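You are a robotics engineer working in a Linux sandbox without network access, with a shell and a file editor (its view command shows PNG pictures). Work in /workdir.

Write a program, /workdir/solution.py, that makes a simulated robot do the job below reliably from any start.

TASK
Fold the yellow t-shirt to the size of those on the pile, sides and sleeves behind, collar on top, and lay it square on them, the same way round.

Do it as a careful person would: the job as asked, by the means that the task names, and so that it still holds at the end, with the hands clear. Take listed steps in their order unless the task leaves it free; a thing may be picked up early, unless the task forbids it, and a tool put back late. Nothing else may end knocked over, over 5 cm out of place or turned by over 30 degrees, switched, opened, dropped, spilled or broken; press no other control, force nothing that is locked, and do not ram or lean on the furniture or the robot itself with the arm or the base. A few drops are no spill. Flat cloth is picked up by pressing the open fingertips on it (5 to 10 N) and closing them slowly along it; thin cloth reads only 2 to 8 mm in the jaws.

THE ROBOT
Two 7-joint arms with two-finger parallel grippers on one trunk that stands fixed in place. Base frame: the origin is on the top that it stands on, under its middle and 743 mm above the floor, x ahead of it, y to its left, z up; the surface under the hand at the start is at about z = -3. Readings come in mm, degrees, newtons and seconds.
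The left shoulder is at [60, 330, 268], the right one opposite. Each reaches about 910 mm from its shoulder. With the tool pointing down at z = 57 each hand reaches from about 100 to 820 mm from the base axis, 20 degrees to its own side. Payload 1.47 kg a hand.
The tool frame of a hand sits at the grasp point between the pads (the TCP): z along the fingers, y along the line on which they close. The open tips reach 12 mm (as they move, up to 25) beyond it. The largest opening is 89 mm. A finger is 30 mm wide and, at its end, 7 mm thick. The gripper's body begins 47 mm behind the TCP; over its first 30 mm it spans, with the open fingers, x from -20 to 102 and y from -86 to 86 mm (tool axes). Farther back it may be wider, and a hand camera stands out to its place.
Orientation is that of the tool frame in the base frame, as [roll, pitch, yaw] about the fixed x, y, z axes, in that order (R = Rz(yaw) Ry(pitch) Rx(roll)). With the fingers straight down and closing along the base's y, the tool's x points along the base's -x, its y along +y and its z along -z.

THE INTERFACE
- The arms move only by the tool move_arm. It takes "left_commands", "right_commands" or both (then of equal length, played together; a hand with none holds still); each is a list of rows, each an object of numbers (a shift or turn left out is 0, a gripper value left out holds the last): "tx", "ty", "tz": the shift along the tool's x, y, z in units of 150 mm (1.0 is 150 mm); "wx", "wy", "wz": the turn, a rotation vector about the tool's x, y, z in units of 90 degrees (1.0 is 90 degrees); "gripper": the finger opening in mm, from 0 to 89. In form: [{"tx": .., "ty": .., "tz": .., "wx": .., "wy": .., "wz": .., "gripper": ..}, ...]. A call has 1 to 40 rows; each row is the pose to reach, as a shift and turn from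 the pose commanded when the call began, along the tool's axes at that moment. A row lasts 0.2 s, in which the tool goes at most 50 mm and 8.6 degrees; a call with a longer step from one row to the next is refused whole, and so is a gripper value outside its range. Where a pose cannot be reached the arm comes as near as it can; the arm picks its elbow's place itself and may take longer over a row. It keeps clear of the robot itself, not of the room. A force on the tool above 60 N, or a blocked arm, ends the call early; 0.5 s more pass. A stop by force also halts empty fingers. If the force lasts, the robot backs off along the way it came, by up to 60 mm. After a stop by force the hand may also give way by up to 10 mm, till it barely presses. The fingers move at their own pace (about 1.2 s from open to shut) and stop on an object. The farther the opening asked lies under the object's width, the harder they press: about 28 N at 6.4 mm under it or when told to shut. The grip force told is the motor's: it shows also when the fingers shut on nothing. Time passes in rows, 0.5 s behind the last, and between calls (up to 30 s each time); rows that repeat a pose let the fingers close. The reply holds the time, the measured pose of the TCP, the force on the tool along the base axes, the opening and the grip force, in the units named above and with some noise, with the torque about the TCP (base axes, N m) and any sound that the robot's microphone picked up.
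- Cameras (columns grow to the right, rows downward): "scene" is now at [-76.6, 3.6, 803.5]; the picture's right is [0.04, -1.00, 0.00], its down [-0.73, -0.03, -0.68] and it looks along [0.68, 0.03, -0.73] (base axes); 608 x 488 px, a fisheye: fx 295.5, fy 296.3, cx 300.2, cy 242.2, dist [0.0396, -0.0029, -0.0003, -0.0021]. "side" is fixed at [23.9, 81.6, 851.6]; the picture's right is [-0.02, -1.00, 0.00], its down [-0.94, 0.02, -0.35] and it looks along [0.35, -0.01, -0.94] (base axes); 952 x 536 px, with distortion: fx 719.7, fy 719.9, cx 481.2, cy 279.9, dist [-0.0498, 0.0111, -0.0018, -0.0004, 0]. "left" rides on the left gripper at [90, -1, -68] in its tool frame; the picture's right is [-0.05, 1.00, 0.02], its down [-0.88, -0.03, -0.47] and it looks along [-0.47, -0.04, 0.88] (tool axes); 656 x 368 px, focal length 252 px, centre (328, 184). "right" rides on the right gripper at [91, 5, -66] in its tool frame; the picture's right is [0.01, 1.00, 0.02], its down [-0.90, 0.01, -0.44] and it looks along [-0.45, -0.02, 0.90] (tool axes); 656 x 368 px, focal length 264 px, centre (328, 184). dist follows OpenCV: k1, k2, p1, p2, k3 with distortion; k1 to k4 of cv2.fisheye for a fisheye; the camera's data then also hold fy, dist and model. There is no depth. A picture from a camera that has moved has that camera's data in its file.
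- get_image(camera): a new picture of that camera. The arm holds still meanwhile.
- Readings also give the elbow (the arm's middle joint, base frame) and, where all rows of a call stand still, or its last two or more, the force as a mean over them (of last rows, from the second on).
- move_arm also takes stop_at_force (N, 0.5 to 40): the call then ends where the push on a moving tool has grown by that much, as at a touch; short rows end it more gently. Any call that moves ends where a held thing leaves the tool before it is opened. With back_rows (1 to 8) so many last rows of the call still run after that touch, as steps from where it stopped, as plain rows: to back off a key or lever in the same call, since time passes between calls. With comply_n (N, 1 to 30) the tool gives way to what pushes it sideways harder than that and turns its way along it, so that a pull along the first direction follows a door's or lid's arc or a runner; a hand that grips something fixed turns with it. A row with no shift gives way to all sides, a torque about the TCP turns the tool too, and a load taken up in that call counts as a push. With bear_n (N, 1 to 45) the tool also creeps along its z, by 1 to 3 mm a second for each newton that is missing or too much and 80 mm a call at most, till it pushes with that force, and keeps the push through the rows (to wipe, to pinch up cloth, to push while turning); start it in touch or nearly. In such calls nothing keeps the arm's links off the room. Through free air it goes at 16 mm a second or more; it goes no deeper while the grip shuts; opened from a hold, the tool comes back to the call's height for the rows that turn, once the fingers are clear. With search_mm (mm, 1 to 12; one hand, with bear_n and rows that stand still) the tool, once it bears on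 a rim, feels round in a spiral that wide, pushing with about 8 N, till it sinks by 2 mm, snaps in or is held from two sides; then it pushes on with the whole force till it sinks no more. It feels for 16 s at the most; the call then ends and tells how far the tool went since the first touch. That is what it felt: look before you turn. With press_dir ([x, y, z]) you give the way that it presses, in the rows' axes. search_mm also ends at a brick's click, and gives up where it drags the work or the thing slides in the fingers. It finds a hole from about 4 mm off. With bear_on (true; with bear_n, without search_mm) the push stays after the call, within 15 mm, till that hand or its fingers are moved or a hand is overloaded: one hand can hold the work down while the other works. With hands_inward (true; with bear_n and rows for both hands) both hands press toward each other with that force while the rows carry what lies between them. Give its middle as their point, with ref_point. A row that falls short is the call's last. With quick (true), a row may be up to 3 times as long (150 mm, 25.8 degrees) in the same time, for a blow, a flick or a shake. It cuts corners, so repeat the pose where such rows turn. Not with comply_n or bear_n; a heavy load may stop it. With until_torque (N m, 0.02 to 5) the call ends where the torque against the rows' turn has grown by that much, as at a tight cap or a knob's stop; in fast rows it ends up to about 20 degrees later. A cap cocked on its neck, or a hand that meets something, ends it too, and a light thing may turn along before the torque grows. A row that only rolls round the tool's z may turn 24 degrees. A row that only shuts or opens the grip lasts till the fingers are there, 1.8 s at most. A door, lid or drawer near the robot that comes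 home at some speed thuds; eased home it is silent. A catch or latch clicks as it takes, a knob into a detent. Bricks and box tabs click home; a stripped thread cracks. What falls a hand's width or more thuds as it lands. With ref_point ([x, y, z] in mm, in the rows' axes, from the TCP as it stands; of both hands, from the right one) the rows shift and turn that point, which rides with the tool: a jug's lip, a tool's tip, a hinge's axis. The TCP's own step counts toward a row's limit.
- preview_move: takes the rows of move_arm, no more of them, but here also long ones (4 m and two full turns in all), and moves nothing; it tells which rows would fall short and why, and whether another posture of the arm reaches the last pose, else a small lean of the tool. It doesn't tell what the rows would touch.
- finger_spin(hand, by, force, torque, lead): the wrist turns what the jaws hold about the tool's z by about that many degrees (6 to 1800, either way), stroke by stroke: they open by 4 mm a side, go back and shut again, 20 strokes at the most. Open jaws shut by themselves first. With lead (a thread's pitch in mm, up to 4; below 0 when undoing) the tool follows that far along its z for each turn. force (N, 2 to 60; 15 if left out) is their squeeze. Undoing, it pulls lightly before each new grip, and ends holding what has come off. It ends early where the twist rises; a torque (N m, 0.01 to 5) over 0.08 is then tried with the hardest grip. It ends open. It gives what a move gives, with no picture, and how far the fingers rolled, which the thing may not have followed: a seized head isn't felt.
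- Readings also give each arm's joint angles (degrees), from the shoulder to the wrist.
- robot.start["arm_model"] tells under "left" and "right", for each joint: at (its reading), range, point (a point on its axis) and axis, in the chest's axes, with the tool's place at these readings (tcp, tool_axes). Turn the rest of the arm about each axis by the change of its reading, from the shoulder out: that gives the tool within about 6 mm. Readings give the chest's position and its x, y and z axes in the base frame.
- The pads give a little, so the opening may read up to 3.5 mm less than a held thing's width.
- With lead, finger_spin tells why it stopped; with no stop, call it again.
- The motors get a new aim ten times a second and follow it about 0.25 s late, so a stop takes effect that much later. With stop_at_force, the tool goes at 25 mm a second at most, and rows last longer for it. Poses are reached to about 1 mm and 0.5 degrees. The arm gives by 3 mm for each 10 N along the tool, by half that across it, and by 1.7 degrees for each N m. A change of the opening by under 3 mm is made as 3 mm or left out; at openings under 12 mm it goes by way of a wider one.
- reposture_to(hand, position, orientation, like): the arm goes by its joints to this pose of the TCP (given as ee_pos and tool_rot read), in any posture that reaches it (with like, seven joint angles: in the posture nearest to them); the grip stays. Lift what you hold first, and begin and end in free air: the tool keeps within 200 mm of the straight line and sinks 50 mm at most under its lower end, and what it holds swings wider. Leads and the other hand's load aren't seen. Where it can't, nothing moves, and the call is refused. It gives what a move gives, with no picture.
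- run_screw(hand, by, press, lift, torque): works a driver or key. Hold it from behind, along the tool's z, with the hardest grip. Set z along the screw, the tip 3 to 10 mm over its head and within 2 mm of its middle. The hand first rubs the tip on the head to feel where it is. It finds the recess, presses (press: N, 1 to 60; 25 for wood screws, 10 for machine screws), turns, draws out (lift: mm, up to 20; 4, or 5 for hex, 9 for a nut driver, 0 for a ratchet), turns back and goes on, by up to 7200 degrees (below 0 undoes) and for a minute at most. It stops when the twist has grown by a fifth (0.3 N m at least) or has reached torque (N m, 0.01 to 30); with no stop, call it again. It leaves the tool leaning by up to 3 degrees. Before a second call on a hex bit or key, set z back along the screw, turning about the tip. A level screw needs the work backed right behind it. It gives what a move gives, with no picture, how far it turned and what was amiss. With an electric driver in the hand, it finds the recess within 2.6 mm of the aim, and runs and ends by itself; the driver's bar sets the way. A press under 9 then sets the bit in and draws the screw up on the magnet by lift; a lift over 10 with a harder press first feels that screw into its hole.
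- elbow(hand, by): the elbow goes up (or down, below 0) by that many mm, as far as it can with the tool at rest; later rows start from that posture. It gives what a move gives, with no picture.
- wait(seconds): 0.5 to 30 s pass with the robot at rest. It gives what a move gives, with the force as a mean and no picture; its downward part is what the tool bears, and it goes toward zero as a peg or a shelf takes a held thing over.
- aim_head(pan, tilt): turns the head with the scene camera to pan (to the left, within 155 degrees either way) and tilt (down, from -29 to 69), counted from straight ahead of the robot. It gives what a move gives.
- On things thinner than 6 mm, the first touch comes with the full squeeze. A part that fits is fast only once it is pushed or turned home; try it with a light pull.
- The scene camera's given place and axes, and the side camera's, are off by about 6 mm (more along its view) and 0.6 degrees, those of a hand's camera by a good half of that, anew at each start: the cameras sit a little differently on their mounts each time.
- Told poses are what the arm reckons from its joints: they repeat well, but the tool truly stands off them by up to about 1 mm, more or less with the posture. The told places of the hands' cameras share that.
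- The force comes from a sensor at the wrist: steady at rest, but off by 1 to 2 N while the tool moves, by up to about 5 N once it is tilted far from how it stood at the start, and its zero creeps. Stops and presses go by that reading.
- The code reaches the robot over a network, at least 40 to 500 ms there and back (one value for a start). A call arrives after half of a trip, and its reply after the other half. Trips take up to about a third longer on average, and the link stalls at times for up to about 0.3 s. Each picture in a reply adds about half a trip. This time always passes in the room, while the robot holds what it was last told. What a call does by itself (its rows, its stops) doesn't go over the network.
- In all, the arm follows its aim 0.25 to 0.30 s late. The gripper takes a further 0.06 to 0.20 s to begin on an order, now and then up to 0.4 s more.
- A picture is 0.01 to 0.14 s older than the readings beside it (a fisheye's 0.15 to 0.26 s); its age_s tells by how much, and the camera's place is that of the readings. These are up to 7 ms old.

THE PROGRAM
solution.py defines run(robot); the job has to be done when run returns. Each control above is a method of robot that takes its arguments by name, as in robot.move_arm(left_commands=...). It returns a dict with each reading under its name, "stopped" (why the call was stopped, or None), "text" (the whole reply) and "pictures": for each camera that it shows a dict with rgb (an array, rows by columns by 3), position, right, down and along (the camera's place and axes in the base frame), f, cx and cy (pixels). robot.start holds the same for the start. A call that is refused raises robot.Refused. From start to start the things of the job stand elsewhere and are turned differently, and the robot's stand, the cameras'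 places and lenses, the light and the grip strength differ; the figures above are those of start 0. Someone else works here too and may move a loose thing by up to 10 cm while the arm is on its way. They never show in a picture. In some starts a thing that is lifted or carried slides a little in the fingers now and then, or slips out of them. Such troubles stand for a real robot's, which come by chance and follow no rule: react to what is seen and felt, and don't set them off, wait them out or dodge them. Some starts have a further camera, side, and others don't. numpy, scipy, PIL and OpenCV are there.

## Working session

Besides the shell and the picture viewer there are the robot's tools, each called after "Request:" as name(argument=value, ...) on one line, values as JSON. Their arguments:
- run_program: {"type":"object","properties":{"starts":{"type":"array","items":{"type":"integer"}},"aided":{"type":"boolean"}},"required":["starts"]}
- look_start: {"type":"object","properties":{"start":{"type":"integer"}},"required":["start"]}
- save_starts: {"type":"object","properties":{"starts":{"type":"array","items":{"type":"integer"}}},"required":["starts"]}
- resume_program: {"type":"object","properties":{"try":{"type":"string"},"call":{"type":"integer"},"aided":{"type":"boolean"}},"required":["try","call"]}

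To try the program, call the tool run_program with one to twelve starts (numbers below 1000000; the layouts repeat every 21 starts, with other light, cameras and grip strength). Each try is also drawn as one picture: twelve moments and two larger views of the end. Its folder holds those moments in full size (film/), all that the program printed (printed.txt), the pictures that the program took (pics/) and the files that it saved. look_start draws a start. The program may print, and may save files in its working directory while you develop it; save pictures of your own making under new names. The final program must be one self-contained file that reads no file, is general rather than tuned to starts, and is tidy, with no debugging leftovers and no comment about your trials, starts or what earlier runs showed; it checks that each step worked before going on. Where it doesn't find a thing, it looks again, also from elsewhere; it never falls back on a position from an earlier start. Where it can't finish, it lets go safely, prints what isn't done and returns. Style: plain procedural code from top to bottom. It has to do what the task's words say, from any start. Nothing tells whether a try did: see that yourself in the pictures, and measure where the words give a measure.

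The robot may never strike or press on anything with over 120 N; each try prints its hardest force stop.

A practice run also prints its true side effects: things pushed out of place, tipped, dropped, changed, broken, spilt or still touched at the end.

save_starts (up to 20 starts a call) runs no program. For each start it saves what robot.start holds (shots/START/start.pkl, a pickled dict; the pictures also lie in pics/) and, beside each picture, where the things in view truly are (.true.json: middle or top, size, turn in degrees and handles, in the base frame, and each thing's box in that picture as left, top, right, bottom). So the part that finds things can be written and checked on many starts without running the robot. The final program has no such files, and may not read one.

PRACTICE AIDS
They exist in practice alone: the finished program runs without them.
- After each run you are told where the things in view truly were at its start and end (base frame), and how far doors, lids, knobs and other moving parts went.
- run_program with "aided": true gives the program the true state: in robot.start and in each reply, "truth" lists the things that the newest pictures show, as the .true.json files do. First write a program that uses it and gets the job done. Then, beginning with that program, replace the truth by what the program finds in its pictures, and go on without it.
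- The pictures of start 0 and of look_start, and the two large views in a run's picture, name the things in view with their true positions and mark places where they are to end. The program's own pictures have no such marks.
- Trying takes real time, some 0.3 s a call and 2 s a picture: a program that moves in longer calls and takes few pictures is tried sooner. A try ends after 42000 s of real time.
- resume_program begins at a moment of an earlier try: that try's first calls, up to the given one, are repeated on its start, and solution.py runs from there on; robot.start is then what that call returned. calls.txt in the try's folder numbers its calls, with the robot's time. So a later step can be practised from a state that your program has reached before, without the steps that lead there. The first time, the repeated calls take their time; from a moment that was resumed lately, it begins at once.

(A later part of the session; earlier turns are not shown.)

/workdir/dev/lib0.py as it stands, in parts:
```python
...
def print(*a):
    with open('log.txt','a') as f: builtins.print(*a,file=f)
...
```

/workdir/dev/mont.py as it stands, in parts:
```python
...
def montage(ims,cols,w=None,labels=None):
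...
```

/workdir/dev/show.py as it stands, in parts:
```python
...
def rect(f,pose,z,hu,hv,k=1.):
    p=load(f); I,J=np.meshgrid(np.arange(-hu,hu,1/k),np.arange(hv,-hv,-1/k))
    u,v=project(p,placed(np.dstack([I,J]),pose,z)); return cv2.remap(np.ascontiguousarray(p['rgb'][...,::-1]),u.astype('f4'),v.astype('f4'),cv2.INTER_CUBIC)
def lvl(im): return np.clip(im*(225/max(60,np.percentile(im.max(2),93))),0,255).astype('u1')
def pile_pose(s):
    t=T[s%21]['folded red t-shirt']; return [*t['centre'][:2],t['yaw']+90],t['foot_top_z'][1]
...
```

Request:
run_program(starts=[210,211,212,213,214,215,216,217,218,219,220])

```text
start 210: the program ran to its end; ended at 174 s after 93 calls; force stops 0; side effects: none; picture: runs/026_start210/film.png
truly, at the start (base frame, mm): yellow t-shirt middle [273.0, 17.0, -1.0], its own corners (two of the hem, then the upper outer ends) [[81.0, 227.0, -2.0], [411.0, 267.0, -1.0], [537.0, -67.0, -1.0], [36.0, -126.0, 0.0]], the middle of its top edge [297.0, -184.0, -2.0], 100% lying open; shallow box middle [323.0, -403.0, 27.0], turned 136.0 degrees; folded red t-shirt middle [411.0, 396.0, 28.0], turned 103.0 degrees; folded grey t-shirt middle [401.0, 384.0, 7.0], turned 100.0 degrees
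truly, at the end (base frame, mm): yellow t-shirt middle [420.0, 402.0, 52.0], its own corners (two of the hem, then the upper outer ends) [[328.0, 347.0, 44.0], [312.0, 417.0, 43.0], [382.0, 345.0, 52.0], [370.0, 454.0, 50.0]], the middle of its top edge [317.0, 368.0, 41.0], 25% lying open; folded red t-shirt middle [411.0, 396.0, 28.0], turned 103.0 degrees; folded grey t-shirt middle [401.0, 384.0, 7.0], turned 100.0 degrees; shallow box middle [323.0, -403.0, 27.0], turned 136.0 degrees

start 211: the program ran to its end; ended at 168 s after 95 calls; force stops 0; side effects: none; picture: runs/026_start211/film.png
truly, at the start (base frame, mm): yellow t-shirt middle [294.0, -56.0, -6.0], its own corners (two of the hem, then the upper outer ends) [[141.0, 185.0, -7.0], [473.0, 166.0, -6.0], [539.0, -185.0, -6.0], [35.0, -155.0, -6.0]], the middle of its top edge [282.0, -258.0, -7.0], 100% lying open; folded red t-shirt middle [400.0, 322.0, 23.0], turned 91.0 degrees; folded grey t-shirt middle [388.0, 317.0, 2.0], turned 89.0 degrees; shallow box middle [294.0, -457.0, 22.0], turned 39.0 degrees
truly, at the end (base frame, mm): yellow t-shirt middle [409.0, 321.0, 47.0], its own corners (two of the hem, then the upper outer ends) [[314.0, 283.0, 39.0], [316.0, 348.0, 42.0], [348.0, 295.0, 50.0], [360.0, 373.0, 43.0]], the middle of its top edge [301.0, 309.0, 36.0], 25% lying open; folded red t-shirt middle [406.0, 323.0, 23.0], turned 92.0 degrees; folded grey t-shirt middle [390.0, 317.0, 2.0], turned 89.0 degrees; shallow box middle [294.0, -457.0, 22.0], turned 39.0 degrees

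start 212: the program ran to its end; ended at 178 s after 95 calls; force stops 0; side effects: none; picture: runs/026_start212/film.png
truly, at the start (base frame, mm): yellow t-shirt middle [266.0, -44.0, -3.0], its own corners (two of the hem, then the upper outer ends) [[34.0, 122.0, -3.0], [350.0, 228.0, -3.0], [541.0, -73.0, -2.0], [63.0, -233.0, -2.0]], the middle of its top edge [330.0, -237.0, -3.0], 100% lying open; folded red t-shirt middle [276.0, 415.0, 26.0], turned 90.0 degrees; folded grey t-shirt middle [266.0, 413.0, 5.0], turned 87.0 degrees; shallow box middle [323.0, -478.0, 25.0], turned 99.0 degrees
truly, at the end (base frame, mm): yellow t-shirt middle [294.0, 412.0, 51.0], its own corners (two of the hem, then the upper outer ends) [[204.0, 399.0, 60.0], [190.0, 439.0, 54.0], [264.0, 353.0, 54.0], [254.0, 476.0, 48.0]], the middle of its top edge [187.0, 400.0, 52.0], 23% lying open; folded red t-shirt middle [277.0, 415.0, 26.0], turned 91.0 degrees; folded grey t-shirt middle [266.0, 413.0, 5.0], turned 87.0 degrees; shallow box middle [323.0, -478.0, 25.0], turned 99.0 degrees

start 213: the program ran to its end; ended at 184 s after 95 calls; force stops 0; side effects: none; picture: runs/026_start213/film.png
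truly, at the start (base frame, mm): yellow t-shirt middle [279.0, 13.0, 0.0], its own corners (two of the hem, then the upper outer ends) [[73.0, 211.0, 0.0], [401.0, 271.0, 0.0], [547.0, -54.0, 1.0], [51.0, -145.0, 1.0]], the middle of its top edge [315.0, -186.0, 0.0], 100% lying open; folded red t-shirt middle [306.0, 454.0, 29.0], turned 129.0 degrees; folded grey t-shirt middle [302.0, 448.0, 8.0], turned 127.0 degrees
truly, at the end (base frame, mm): yellow t-shirt middle [314.0, 463.0, 53.0], its own corners (two of the hem, then the upper outer ends) [[258.0, 378.0, 44.0], [235.0, 414.0, 46.0], [289.0, 403.0, 54.0], [256.0, 507.0, 48.0]], the middle of its top edge [238.0, 391.0, 44.0], 24% lying open; folded red t-shirt middle [306.0, 454.0, 29.0], turned 129.0 degrees; shallow box middle [339.0, -472.0, 28.0], turned 90.0 degrees; folded grey t-shirt middle [302.0, 448.0, 8.0], turned 127.0 degrees

start 214: the program ran to its end; ended at 178 s after 95 calls; force stops 0; side effects: none; picture: runs/026_start214/film.png
truly, at the start (base frame, mm): yellow t-shirt middle [279.0, -59.0, -6.0], its own corners (two of the hem, then the upper outer ends) [[101.0, 164.0, -6.0], [434.0, 181.0, -6.0], [537.0, -161.0, -5.0], [33.0, -186.0, -5.0]], the middle of its top edge [289.0, -261.0, -6.0], 100% lying open; folded red t-shirt middle [289.0, 400.0, 23.0], turned 86.0 degrees; folded grey t-shirt middle [278.0, 403.0, 2.0], turned 83.0 degrees; shallow box middle [322.0, -472.0, 22.0], turned 45.0 degrees
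truly, at the end (base frame, mm): yellow t-shirt middle [298.0, 399.0, 47.0], its own corners (two of the hem, then the upper outer ends) [[200.0, 369.0, 41.0], [198.0, 445.0, 40.0], [248.0, 351.0, 46.0], [264.0, 462.0, 46.0]], the middle of its top edge [186.0, 389.0, 35.0], 26% lying open; folded red t-shirt middle [288.0, 400.0, 23.0], turned 86.0 degrees; folded grey t-shirt middle [278.0, 403.0, 2.0], turned 83.0 degrees; shallow box middle [322.0, -472.0, 22.0], turned 45.0 degrees

start 215: the program ran to its end; ended at 199 s after 95 calls; force stops 0; side effects: none; picture: runs/026_start215/film.png
truly, at the start (base frame, mm): yellow t-shirt middle [276.0, -64.0, -5.0], its own corners (two of the hem, then the upper outer ends) [[93.0, 155.0, -5.0], [425.0, 180.0, -5.0], [536.0, -159.0, -4.0], [33.0, -196.0, -4.0]], the middle of its top edge [291.0, -266.0, -5.0], 100% lying open; shallow box middle [321.0, -473.0, 23.0], turned 50.0 degrees; folded red t-shirt middle [292.0, 389.0, 24.0], turned 116.0 degrees; folded grey t-shirt middle [284.0, 381.0, 3.0], turned 114.0 degrees
truly, at the end (base frame, mm): yellow t-shirt middle [295.0, 391.0, 47.0], its own corners (two of the hem, then the upper outer ends) [[231.0, 332.0, 49.0], [195.0, 368.0, 39.0], [278.0, 325.0, 48.0], [223.0, 420.0, 45.0]], the middle of its top edge [203.0, 329.0, 36.0], 25% lying open; folded red t-shirt middle [296.0, 390.0, 24.0], turned 119.0 degrees; folded grey t-shirt middle [285.0, 381.0, 3.0], turned 114.0 degrees; shallow box middle [321.0, -473.0, 23.0], turned 50.0 degrees

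start 216: the program ran to its end; ended at 176 s after 95 calls; force stops 0; side effects: none; picture: runs/026_start216/film.png
truly, at the start (base frame, mm): yellow t-shirt middle [289.0, -36.0, 0.0], its own corners (two of the hem, then the upper outer ends) [[133.0, 202.0, 0.0], [465.0, 188.0, 0.0], [536.0, -161.0, 1.0], [32.0, -140.0, 1.0]], the middle of its top edge [281.0, -239.0, 0.0], 100% lying open; shallow box middle [324.0, -490.0, 28.0], turned 98.0 degrees; folded red t-shirt middle [289.0, 369.0, 29.0], turned 83.0 degrees; folded grey t-shirt middle [279.0, 372.0, 8.0], turned 81.0 degrees
truly, at the end (base frame, mm): yellow t-shirt middle [303.0, 373.0, 54.0], its own corners (two of the hem, then the upper outer ends) [[198.0, 341.0, 46.0], [212.0, 401.0, 59.0], [262.0, 354.0, 61.0], [281.0, 448.0, 55.0]], the middle of its top edge [190.0, 390.0, 43.0], 25% lying open; folded red t-shirt middle [289.0, 369.0, 29.0], turned 83.0 degrees; folded grey t-shirt middle [279.0, 372.0, 8.0], turned 81.0 degrees; shallow box middle [324.0, -490.0, 28.0], turned 98.0 degrees

start 217: the program ran to its end; ended at 200 s after 96 calls; force stops 0; side effects: none; picture: runs/026_start217/film.png
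truly, at the start (base frame, mm): yellow t-shirt middle [323.0, -20.0, 2.0], its own corners (two of the hem, then the upper outer ends) [[145.0, 204.0, 1.0], [478.0, 219.0, 2.0], [580.0, -123.0, 2.0], [76.0, -146.0, 2.0]], the middle of its top edge [332.0, -223.0, 1.0], 100% lying open; folded red t-shirt middle [267.0, 391.0, 30.0], turned 100.0 degrees; folded grey t-shirt middle [255.0, 382.0, 9.0], turned 97.0 degrees; shallow box middle [351.0, -418.0, 29.0], turned 71.0 degrees
truly, at the end (base frame, mm): yellow t-shirt middle [289.0, 393.0, 55.0], its own corners (two of the hem, then the upper outer ends) [[186.0, 350.0, 54.0], [176.0, 397.0, 54.0], [269.0, 332.0, 54.0], [246.0, 448.0, 56.0]], the middle of its top edge [188.0, 360.0, 56.0], 25% lying open; shallow box middle [351.0, -418.0, 29.0], turned 71.0 degrees; folded red t-shirt middle [266.0, 391.0, 30.0], turned 100.0 degrees; folded grey t-shirt middle [255.0, 382.0, 9.0], turned 97.0 degrees

start 218: the program ran to its end; ended at 215 s after 95 calls; force stops 0; side effects: none; picture: runs/026_start218/film.png
truly, at the start (base frame, mm): yellow t-shirt middle [314.0, -21.0, 0.0], its own corners (two of the hem, then the upper outer ends) [[111.0, 180.0, 0.0], [439.0, 235.0, 0.0], [581.0, -93.0, 1.0], [84.0, -176.0, 1.0]], the middle of its top edge [347.0, -221.0, 0.0], 100% lying open; folded red t-shirt middle [354.0, 407.0, 29.0], turned 101.0 degrees; folded grey t-shirt middle [343.0, 395.0, 8.0], turned 98.0 degrees; shallow box middle [291.0, -496.0, 28.0], turned 99.0 degrees
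truly, at the end (base frame, mm): yellow t-shirt middle [368.0, 410.0, 54.0], its own corners (two of the hem, then the upper outer ends) [[273.0, 367.0, 49.0], [260.0, 420.0, 50.0], [334.0, 340.0, 60.0], [319.0, 464.0, 55.0]], the middle of its top edge [262.0, 376.0, 48.0], 25% lying open; folded red t-shirt middle [354.0, 407.0, 29.0], turned 101.0 degrees; folded grey t-shirt middle [343.0, 395.0, 8.0], turned 98.0 degrees; shallow box middle [291.0, -496.0, 28.0], turned 99.0 degrees

start 219: the program ran to its end; ended at 184 s after 92 calls; force stops 0; side effects: none; picture: runs/026_start219/film.png
truly, at the start (base frame, mm): yellow t-shirt middle [316.0, 33.0, 2.0], its own corners (two of the hem, then the upper outer ends) [[146.0, 262.0, 1.0], [479.0, 267.0, 2.0], [570.0, -78.0, 2.0], [66.0, -86.0, 2.0]], the middle of its top edge [320.0, -170.0, 1.0], 100% lying open; folded red t-shirt middle [417.0, 418.0, 31.0], turned 98.0 degrees; folded grey t-shirt middle [408.0, 413.0, 9.0], turned 95.0 degrees; shallow box middle [342.0, -441.0, 29.0], turned 106.0 degrees
truly, at the end (base frame, mm): yellow t-shirt middle [426.0, 422.0, 56.0], its own corners (two of the hem, then the upper outer ends) [[336.0, 382.0, 48.0], [333.0, 433.0, 54.0], [401.0, 367.0, 56.0], [385.0, 477.0, 51.0]], the middle of its top edge [313.0, 410.0, 48.0], 24% lying open; folded red t-shirt middle [420.0, 419.0, 31.0], turned 97.0 degrees; folded grey t-shirt middle [411.0, 414.0, 9.0], turned 95.0 degrees; shallow box middle [342.0, -441.0, 29.0], turned 106.0 degrees

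start 220: the program ran to its end; ended at 178 s after 93 calls; force stops 0; side effects: none; picture: runs/026_start220/film.png
truly, at the start (base frame, mm): yellow t-shirt middle [286.0, -53.0, -5.0], its own corners (two of the hem, then the upper outer ends) [[132.0, 188.0, -5.0], [465.0, 170.0, -5.0], [532.0, -181.0, -4.0], [28.0, -153.0, -4.0]], the middle of its top edge [275.0, -255.0, -5.0], 100% lying open; folded red t-shirt middle [283.0, 357.0, 24.0], turned 105.0 degrees; folded grey t-shirt middle [274.0, 347.0, 3.0], turned 102.0 degrees; shallow box middle [297.0, -446.0, 23.0], turned 62.0 degrees
truly, at the end (base frame, mm): yellow t-shirt middle [289.0, 361.0, 49.0], its own corners (two of the hem, then the upper outer ends) [[209.0, 292.0, 39.0], [191.0, 363.0, 42.0], [259.0, 302.0, 52.0], [226.0, 409.0, 54.0]], the middle of its top edge [175.0, 337.0, 36.0], 27% lying open; folded red t-shirt middle [284.0, 357.0, 24.0], turned 105.0 degrees; folded grey t-shirt middle [275.0, 347.0, 3.0], turned 102.0 degrees; shallow box middle [297.0, -446.0, 23.0], turned 62.0 degrees
```

```bash
cd /workdir/dev; cat > fin.py <<'E'
"""fin.py run-prefix : the end as the hand saw it from above, measured against the pile's true outline"""
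from show import *
ims=[];lab=[]
for d in sorted(sum([glob.glob(f'/workdir/runs/{a}*') for a in sys.argv[1:]],[])):
    s=int(d.split('start')[1]); f=sorted(glob.glob(d+'/pics/*_left.png'))[-1]; p,z=pile_pose(s); im=rect(f,p,z+12,155,135)
    a=np.log(cv2.GaussianBlur(im.astype('f4'),(0,0),1)+8); rg,gb=a[...,2]-a[...,1],a[...,1]-a[...,0]; Y=gb-.6*abs(rg)-np.maximum(rg-.5,0)
    m=(Y>.42*np.median(Y[80:190,160:230])).astype('u1'); m=cv2.morphologyEx(m,cv2.MORPH_OPEN,np.ones((3,3))); c=max(cv2.findContours(m,cv2.RETR_EXTERNAL,1)[0],key=cv2.contourArea); x,y,w,h=cv2.boundingRect(c); r=cv2.minAreaRect(c)
    print(s,'edges off: fold %d collar %d sides %d %d; size %dx%d fill %.2f turn %.0f'%(x-155+114,x+w-155-114,135-y-h+94,135-y-94,w,h,cv2.contourArea(c)/r[1][0]/r[1][1],(r[2]+45)%90-45))
    im=lvl(im); cv2.rectangle(im,(155-114,135-94),(155+114,135+94),(255,255,255),1); ims.append(im); lab.append('%d(%d)'%(s,s%21))
cv2.imwrite('m1.png',montage(ims,4,None,lab))
E
python fin.py 026
```

```text
210 edges off: fold 1 collar -4 sides 0 -1; size 223x187 fill 0.87 turn -2
211 edges off: fold -7 collar -6 sides 2 3; size 229x189 fill 0.86 turn -3
212 edges off: fold -6 collar -11 sides 12 2; size 223x178 fill 0.87 turn -3
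213 edges off: fold 9 collar -5 sides 9 -7; size 214x172 fill 0.90 turn 0
214 edges off: fold -4 collar 6 sides 3 5; size 238x190 fill 0.87 turn -4
215 edges off: fold 5 collar 10 sides 1 1; size 233x188 fill 0.86 turn -6
216 edges off: fold -4 collar -3 sides 3 -3; size 229x182 fill 0.88 turn -2
217 edges off: fold -9 collar -9 sides 13 10; size 228x185 fill 0.86 turn -3
218 edges off: fold -3 collar 4 sides 5 7; size 235x190 fill 0.87 turn -6
219 edges off: fold 1 collar -1 sides -4 -6; size 226x186 fill 0.91 turn -0
220 edges off: fold -2 collar 7 sides -7 -2; size 237x193 fill 0.87 turn -1
```

View /workdir/dev/m1.png

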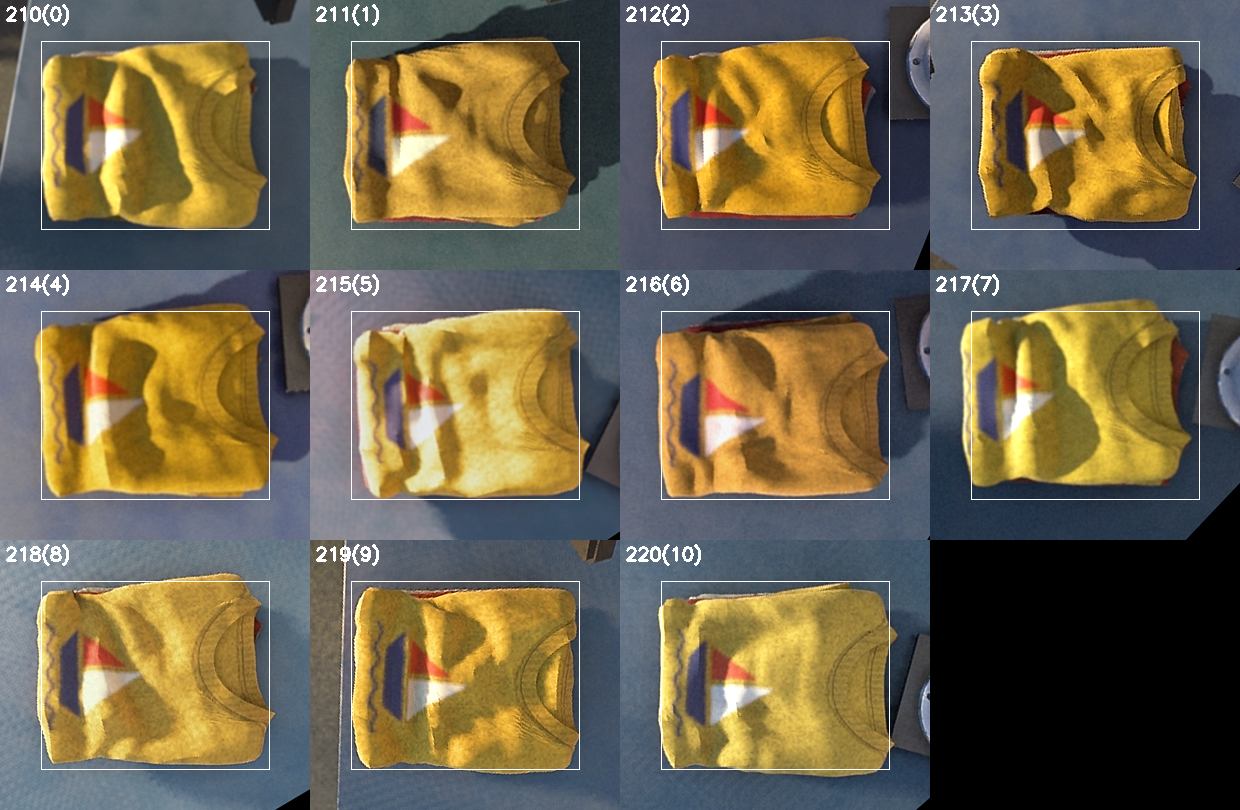

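Request:
run_program(starts=[221,222,223,224,225,226,227,228,229,230])

```text
start 221: the program ran to its end; ended at 169 s after 93 calls; force stops 0; side effects: none; picture: runs/027_start221/film.png
truly, at the start (base frame, mm): yellow t-shirt middle [296.0, -49.0, -2.0], its own corners (two of the hem, then the upper outer ends) [[112.0, 169.0, -2.0], [444.0, 195.0, -2.0], [557.0, -144.0, -1.0], [54.0, -183.0, -1.0]], the middle of its top edge [312.0, -251.0, -2.0], 100% lying open; folded red t-shirt middle [364.0, 346.0, 27.0], turned 110.0 degrees; folded grey t-shirt middle [356.0, 334.0, 6.0], turned 107.0 degrees; shallow box middle [273.0, -520.0, 26.0], turned 101.0 degrees
truly, at the end (base frame, mm): yellow t-shirt middle [365.0, 347.0, 52.0], its own corners (two of the hem, then the upper outer ends) [[295.0, 280.0, 49.0], [264.0, 352.0, 47.0], [331.0, 299.0, 66.0], [297.0, 368.0, 50.0]], the middle of its top edge [261.0, 313.0, 39.0], 25% lying open; folded red t-shirt middle [364.0, 346.0, 27.0], turned 110.0 degrees; folded grey t-shirt middle [356.0, 334.0, 6.0], turned 107.0 degrees

start 222: the program ran to its end; ended at 207 s after 97 calls; force stops 0; side effects: none; picture: runs/027_start222/film.png
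truly, at the start (base frame, mm): yellow t-shirt middle [297.0, -25.0, -4.0], its own corners (two of the hem, then the upper outer ends) [[99.0, 181.0, -5.0], [429.0, 228.0, -4.0], [563.0, -103.0, -4.0], [63.0, -174.0, -4.0]], the middle of its top edge [325.0, -225.0, -5.0], 100% lying open; shallow box middle [287.0, -521.0, 23.0], turned 81.0 degrees; folded red t-shirt middle [353.0, 407.0, 25.0], turned 90.0 degrees; folded grey t-shirt middle [343.0, 406.0, 3.0], turned 88.0 degrees
truly, at the end (base frame, mm): yellow t-shirt middle [368.0, 403.0, 48.0], its own corners (two of the hem, then the upper outer ends) [[263.0, 372.0, 41.0], [259.0, 433.0, 42.0], [336.0, 352.0, 57.0], [323.0, 457.0, 44.0]], the middle of its top edge [266.0, 383.0, 48.0], 25% lying open; folded red t-shirt middle [353.0, 407.0, 25.0], turned 90.0 degrees; folded grey t-shirt middle [343.0, 406.0, 3.0], turned 88.0 degrees

start 223: the program ran to its end; ended at 192 s after 96 calls; force stops 0; side effects: none; picture: runs/027_start223/film.png
truly, at the start (base frame, mm): yellow t-shirt middle [309.0, -56.0, -5.0], its own corners (two of the hem, then the upper outer ends) [[133.0, 168.0, -5.0], [466.0, 182.0, -5.0], [566.0, -160.0, -4.0], [62.0, -182.0, -4.0]], the middle of its top edge [318.0, -259.0, -5.0], 100% lying open; folded red t-shirt middle [302.0, 391.0, 24.0], turned 96.0 degrees; folded grey t-shirt middle [291.0, 382.0, 3.0], turned 94.0 degrees; shallow box middle [287.0, -497.0, 23.0], turned 106.0 degrees
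truly, at the end (base frame, mm): yellow t-shirt middle [327.0, 394.0, 48.0], its own corners (two of the hem, then the upper outer ends) [[217.0, 348.0, 45.0], [212.0, 412.0, 47.0], [304.0, 322.0, 56.0], [292.0, 463.0, 49.0]], the middle of its top edge [219.0, 382.0, 50.0], 24% lying open; folded red t-shirt middle [304.0, 390.0, 24.0], turned 97.0 degrees; folded grey t-shirt middle [291.0, 382.0, 3.0], turned 94.0 degrees; shallow box middle [287.0, -497.0, 23.0], turned 106.0 degrees

start 224: the program ran to its end; ended at 176 s after 98 calls; force stops 0; side effects: none; picture: runs/027_start224/film.png
truly, at the start (base frame, mm): yellow t-shirt middle [279.0, -27.0, -5.0], its own corners (two of the hem, then the upper outer ends) [[100.0, 196.0, -6.0], [433.0, 214.0, -5.0], [537.0, -128.0, -5.0], [33.0, -154.0, -5.0]], the middle of its top edge [290.0, -229.0, -6.0], 100% lying open; shallow box middle [309.0, -480.0, 23.0], turned 75.0 degrees; folded red t-shirt middle [385.0, 376.0, 24.0], turned 87.0 degrees; folded grey t-shirt middle [375.0, 379.0, 3.0], turned 84.0 degrees
truly, at the end (base frame, mm): yellow t-shirt middle [393.0, 371.0, 48.0], its own corners (two of the hem, then the upper outer ends) [[293.0, 343.0, 41.0], [309.0, 399.0, 49.0], [346.0, 312.0, 53.0], [351.0, 437.0, 47.0]], the middle of its top edge [284.0, 359.0, 37.0], 26% lying open; folded red t-shirt middle [385.0, 376.0, 24.0], turned 87.0 degrees; folded grey t-shirt middle [375.0, 379.0, 3.0], turned 84.0 degrees; shallow box middle [309.0, -480.0, 23.0], turned 75.0 degrees

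start 225: the program ran to its end; ended at 177 s after 95 calls; force stops 0; side effects: none; picture: runs/027_start225/film.png
truly, at the start (base frame, mm): yellow t-shirt middle [294.0, -41.0, -1.0], its own corners (two of the hem, then the upper outer ends) [[66.0, 131.0, -2.0], [384.0, 230.0, -1.0], [569.0, -75.0, -1.0], [87.0, -225.0, -1.0]], the middle of its top edge [354.0, -234.0, -2.0], 100% lying open; folded red t-shirt middle [310.0, 405.0, 28.0], turned 101.0 degrees; shallow box middle [351.0, -393.0, 27.0], turned 81.0 degrees; folded grey t-shirt middle [298.0, 396.0, 7.0], turned 99.0 degrees
truly, at the end (base frame, mm): yellow t-shirt middle [326.0, 405.0, 52.0], its own corners (two of the hem, then the upper outer ends) [[229.0, 350.0, 44.0], [217.0, 420.0, 45.0], [297.0, 339.0, 53.0], [276.0, 459.0, 50.0]], the middle of its top edge [226.0, 357.0, 45.0], 26% lying open; shallow box middle [351.0, -393.0, 27.0], turned 81.0 degrees; folded red t-shirt middle [310.0, 405.0, 28.0], turned 101.0 degrees; folded grey t-shirt middle [298.0, 396.0, 7.0], turned 99.0 degrees

start 226: the program ran to its end; ended at 224 s after 94 calls; force stops 0; side effects: none; picture: runs/027_start226/film.png
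truly, at the start (base frame, mm): yellow t-shirt middle [297.0, -78.0, -1.0], its own corners (two of the hem, then the upper outer ends) [[129.0, 154.0, -2.0], [462.0, 155.0, -1.0], [549.0, -191.0, 0.0], [45.0, -193.0, -1.0]], the middle of its top edge [298.0, -280.0, -2.0], 100% lying open; shallow box middle [293.0, -497.0, 27.0], turned 74.0 degrees; folded red t-shirt middle [303.0, 389.0, 28.0], turned 120.0 degrees; folded grey t-shirt middle [298.0, 384.0, 7.0], turned 117.0 degrees
truly, at the end (base frame, mm): yellow t-shirt middle [311.0, 397.0, 53.0], its own corners (two of the hem, then the upper outer ends) [[237.0, 315.0, 47.0], [210.0, 371.0, 49.0], [301.0, 329.0, 57.0], [249.0, 434.0, 50.0]], the middle of its top edge [217.0, 339.0, 47.0], 25% lying open; folded red t-shirt middle [303.0, 388.0, 28.0], turned 120.0 degrees; folded grey t-shirt middle [298.0, 383.0, 7.0], turned 117.0 degrees; shallow box middle [293.0, -497.0, 27.0], turned 74.0 degrees

start 227: the program ran to its end; ended at 220 s after 97 calls; force stops 0; side effects: none; picture: runs/027_start227/film.png
truly, at the start (base frame, mm): yellow t-shirt middle [328.0, -70.0, -4.0], its own corners (two of the hem, then the upper outer ends) [[169.0, 167.0, -5.0], [502.0, 156.0, -4.0], [577.0, -193.0, -4.0], [72.0, -177.0, -4.0]], the middle of its top edge [322.0, -273.0, -5.0], 100% lying open; folded red t-shirt middle [366.0, 409.0, 25.0], turned 125.0 degrees; folded grey t-shirt middle [361.0, 404.0, 4.0], turned 123.0 degrees; shallow box middle [361.0, -454.0, 24.0], turned 120.0 degrees
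truly, at the end (base frame, mm): yellow t-shirt middle [361.0, 413.0, 49.0], its own corners (two of the hem, then the upper outer ends) [[309.0, 331.0, 42.0], [266.0, 389.0, 41.0], [358.0, 355.0, 53.0], [296.0, 434.0, 51.0]], the middle of its top edge [262.0, 352.0, 31.0], 27% lying open; folded red t-shirt middle [365.0, 409.0, 25.0], turned 126.0 degrees; folded grey t-shirt middle [360.0, 403.0, 4.0], turned 123.0 degrees; shallow box middle [361.0, -454.0, 24.0], turned 120.0 degrees

start 228: the program ran to its end; ended at 188 s after 95 calls; force stops 0; side effects: none; picture: runs/027_start228/film.png
truly, at the start (base frame, mm): yellow t-shirt middle [298.0, -67.0, -4.0], its own corners (two of the hem, then the upper outer ends) [[168.0, 187.0, -5.0], [497.0, 138.0, -4.0], [531.0, -218.0, -4.0], [32.0, -143.0, -4.0]], the middle of its top edge [268.0, -267.0, -5.0], 100% lying open; folded red t-shirt middle [436.0, 327.0, 25.0], turned 64.0 degrees; folded grey t-shirt middle [426.0, 326.0, 4.0], turned 61.0 degrees
truly, at the end (base frame, mm): yellow t-shirt middle [450.0, 318.0, 50.0], its own corners (two of the hem, then the upper outer ends) [[355.0, 330.0, 61.0], [369.0, 389.0, 49.0], [394.0, 270.0, 51.0], [444.0, 391.0, 49.0]], the middle of its top edge [347.0, 362.0, 48.0], 25% lying open; folded red t-shirt middle [436.0, 327.0, 25.0], turned 64.0 degrees; folded grey t-shirt middle [426.0, 326.0, 4.0], turned 61.0 degrees

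start 229: the program ran to its end; ended at 183 s after 95 calls; force stops 0; side effects: none; picture: runs/027_start229/film.png
truly, at the start (base frame, mm): yellow t-shirt middle [280.0, -68.0, -1.0], its own corners (two of the hem, then the upper outer ends) [[84.0, 139.0, -2.0], [414.0, 184.0, -1.0], [545.0, -148.0, 0.0], [45.0, -215.0, 0.0]], the middle of its top edge [307.0, -269.0, -2.0], 100% lying open; shallow box middle [330.0, -453.0, 27.0], turned 41.0 degrees; folded red t-shirt middle [416.0, 399.0, 28.0], turned 115.0 degrees; folded grey t-shirt middle [409.0, 392.0, 7.0], turned 112.0 degrees
truly, at the end (base frame, mm): yellow t-shirt middle [430.0, 407.0, 53.0], its own corners (two of the hem, then the upper outer ends) [[354.0, 332.0, 44.0], [328.0, 404.0, 45.0], [404.0, 340.0, 52.0], [375.0, 452.0, 49.0]], the middle of its top edge [337.0, 347.0, 42.0], 25% lying open; folded red t-shirt middle [416.0, 399.0, 28.0], turned 115.0 degrees; folded grey t-shirt middle [409.0, 392.0, 7.0], turned 112.0 degrees; shallow box middle [330.0, -453.0, 27.0], turned 41.0 degrees

start 230: the program ran to its end; ended at 189 s after 95 calls; force stops 0; side effects: none; picture: runs/027_start230/film.png
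truly, at the start (base frame, mm): yellow t-shirt middle [276.0, -1.0, 0.0], its own corners (two of the hem, then the upper outer ends) [[107.0, 229.0, 0.0], [440.0, 233.0, 0.0], [530.0, -112.0, 1.0], [25.0, -118.0, 1.0]], the middle of its top edge [279.0, -203.0, 0.0], 100% lying open; folded red t-shirt middle [304.0, 371.0, 29.0], turned 63.0 degrees; folded grey t-shirt middle [295.0, 367.0, 8.0], turned 61.0 degrees; shallow box middle [304.0, -511.0, 28.0], turned 85.0 degrees
truly, at the end (base frame, mm): yellow t-shirt middle [315.0, 368.0, 52.0], its own corners (two of the hem, then the upper outer ends) [[219.0, 391.0, 58.0], [245.0, 424.0, 61.0], [254.0, 345.0, 61.0], [297.0, 434.0, 53.0]], the middle of its top edge [219.0, 414.0, 50.0], 25% lying open; folded red t-shirt middle [304.0, 371.0, 29.0], turned 63.0 degrees; folded grey t-shirt middle [295.0, 367.0, 8.0], turned 61.0 degrees; shallow box middle [304.0, -511.0, 28.0], turned 85.0 degrees
```

```bash
cd /workdir/dev; python fin.py 027
```

```text
221 edges off: fold 7 collar 1 sides -1 -7; size 222x182 fill 0.88 turn 1
222 edges off: fold -1 collar -4 sides 10 13; size 225x191 fill 0.86 turn -5
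223 edges off: fold -3 collar -11 sides 9 -5; size 220x174 fill 0.82 turn 0
224 edges off: fold -3 collar 2 sides 13 16; size 233x191 fill 0.87 turn -7
225 edges off: fold -3 collar 1 sides 4 9; size 232x193 fill 0.86 turn -1
226 edges off: fold 3 collar -2 sides 0 -1; size 223x187 fill 0.77 turn -2
227 edges off: fold 7 collar 7 sides -8 -6; size 228x190 fill 0.90 turn -2
228 edges off: fold -6 collar 0 sides 6 6; size 234x188 fill 0.87 turn -3
229 edges off: fold -5 collar -12 sides -3 -4; size 221x187 fill 0.87 turn 0
230 edges off: fold 0 collar -5 sides 0 3; size 223x191 fill 0.88 turn -5
```

View /workdir/dev/m1.png

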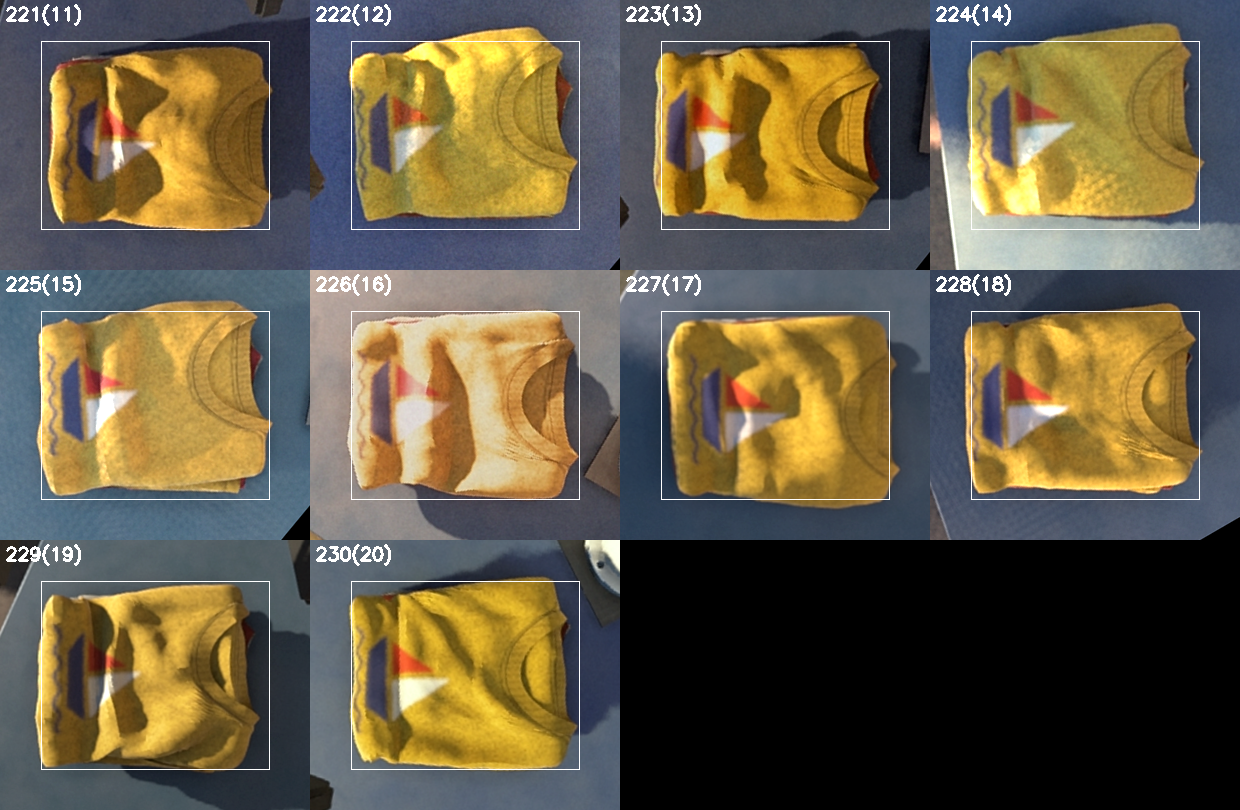

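```bash
cd /workdir; cmp solution.py runs/027_start230/solution.py && echo same; grep -nE "open\(|pickle|truth|^import|^from" solution.py; cat runs/02[67]_*/printed.txt | wc -c; python -c "
import cv2; i=cv2.imread('runs/027_start229/film.png'); cv2.imwrite('dev/m1.png',i[600:])"
```

```text
same
11:import cv2
12:import numpy as np
13:from scipy.spatial.transform import Rotation, Slerp
0
```

View /workdir/dev/m1.png

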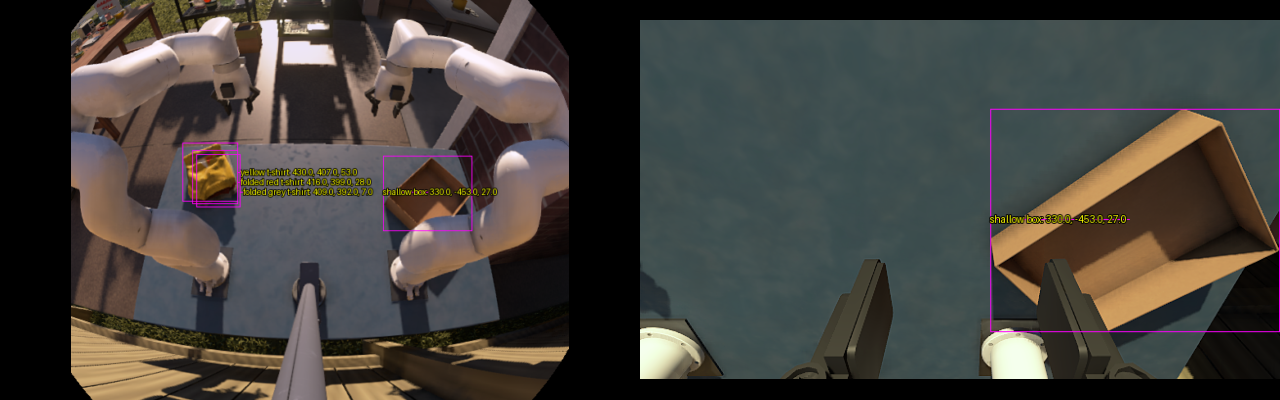

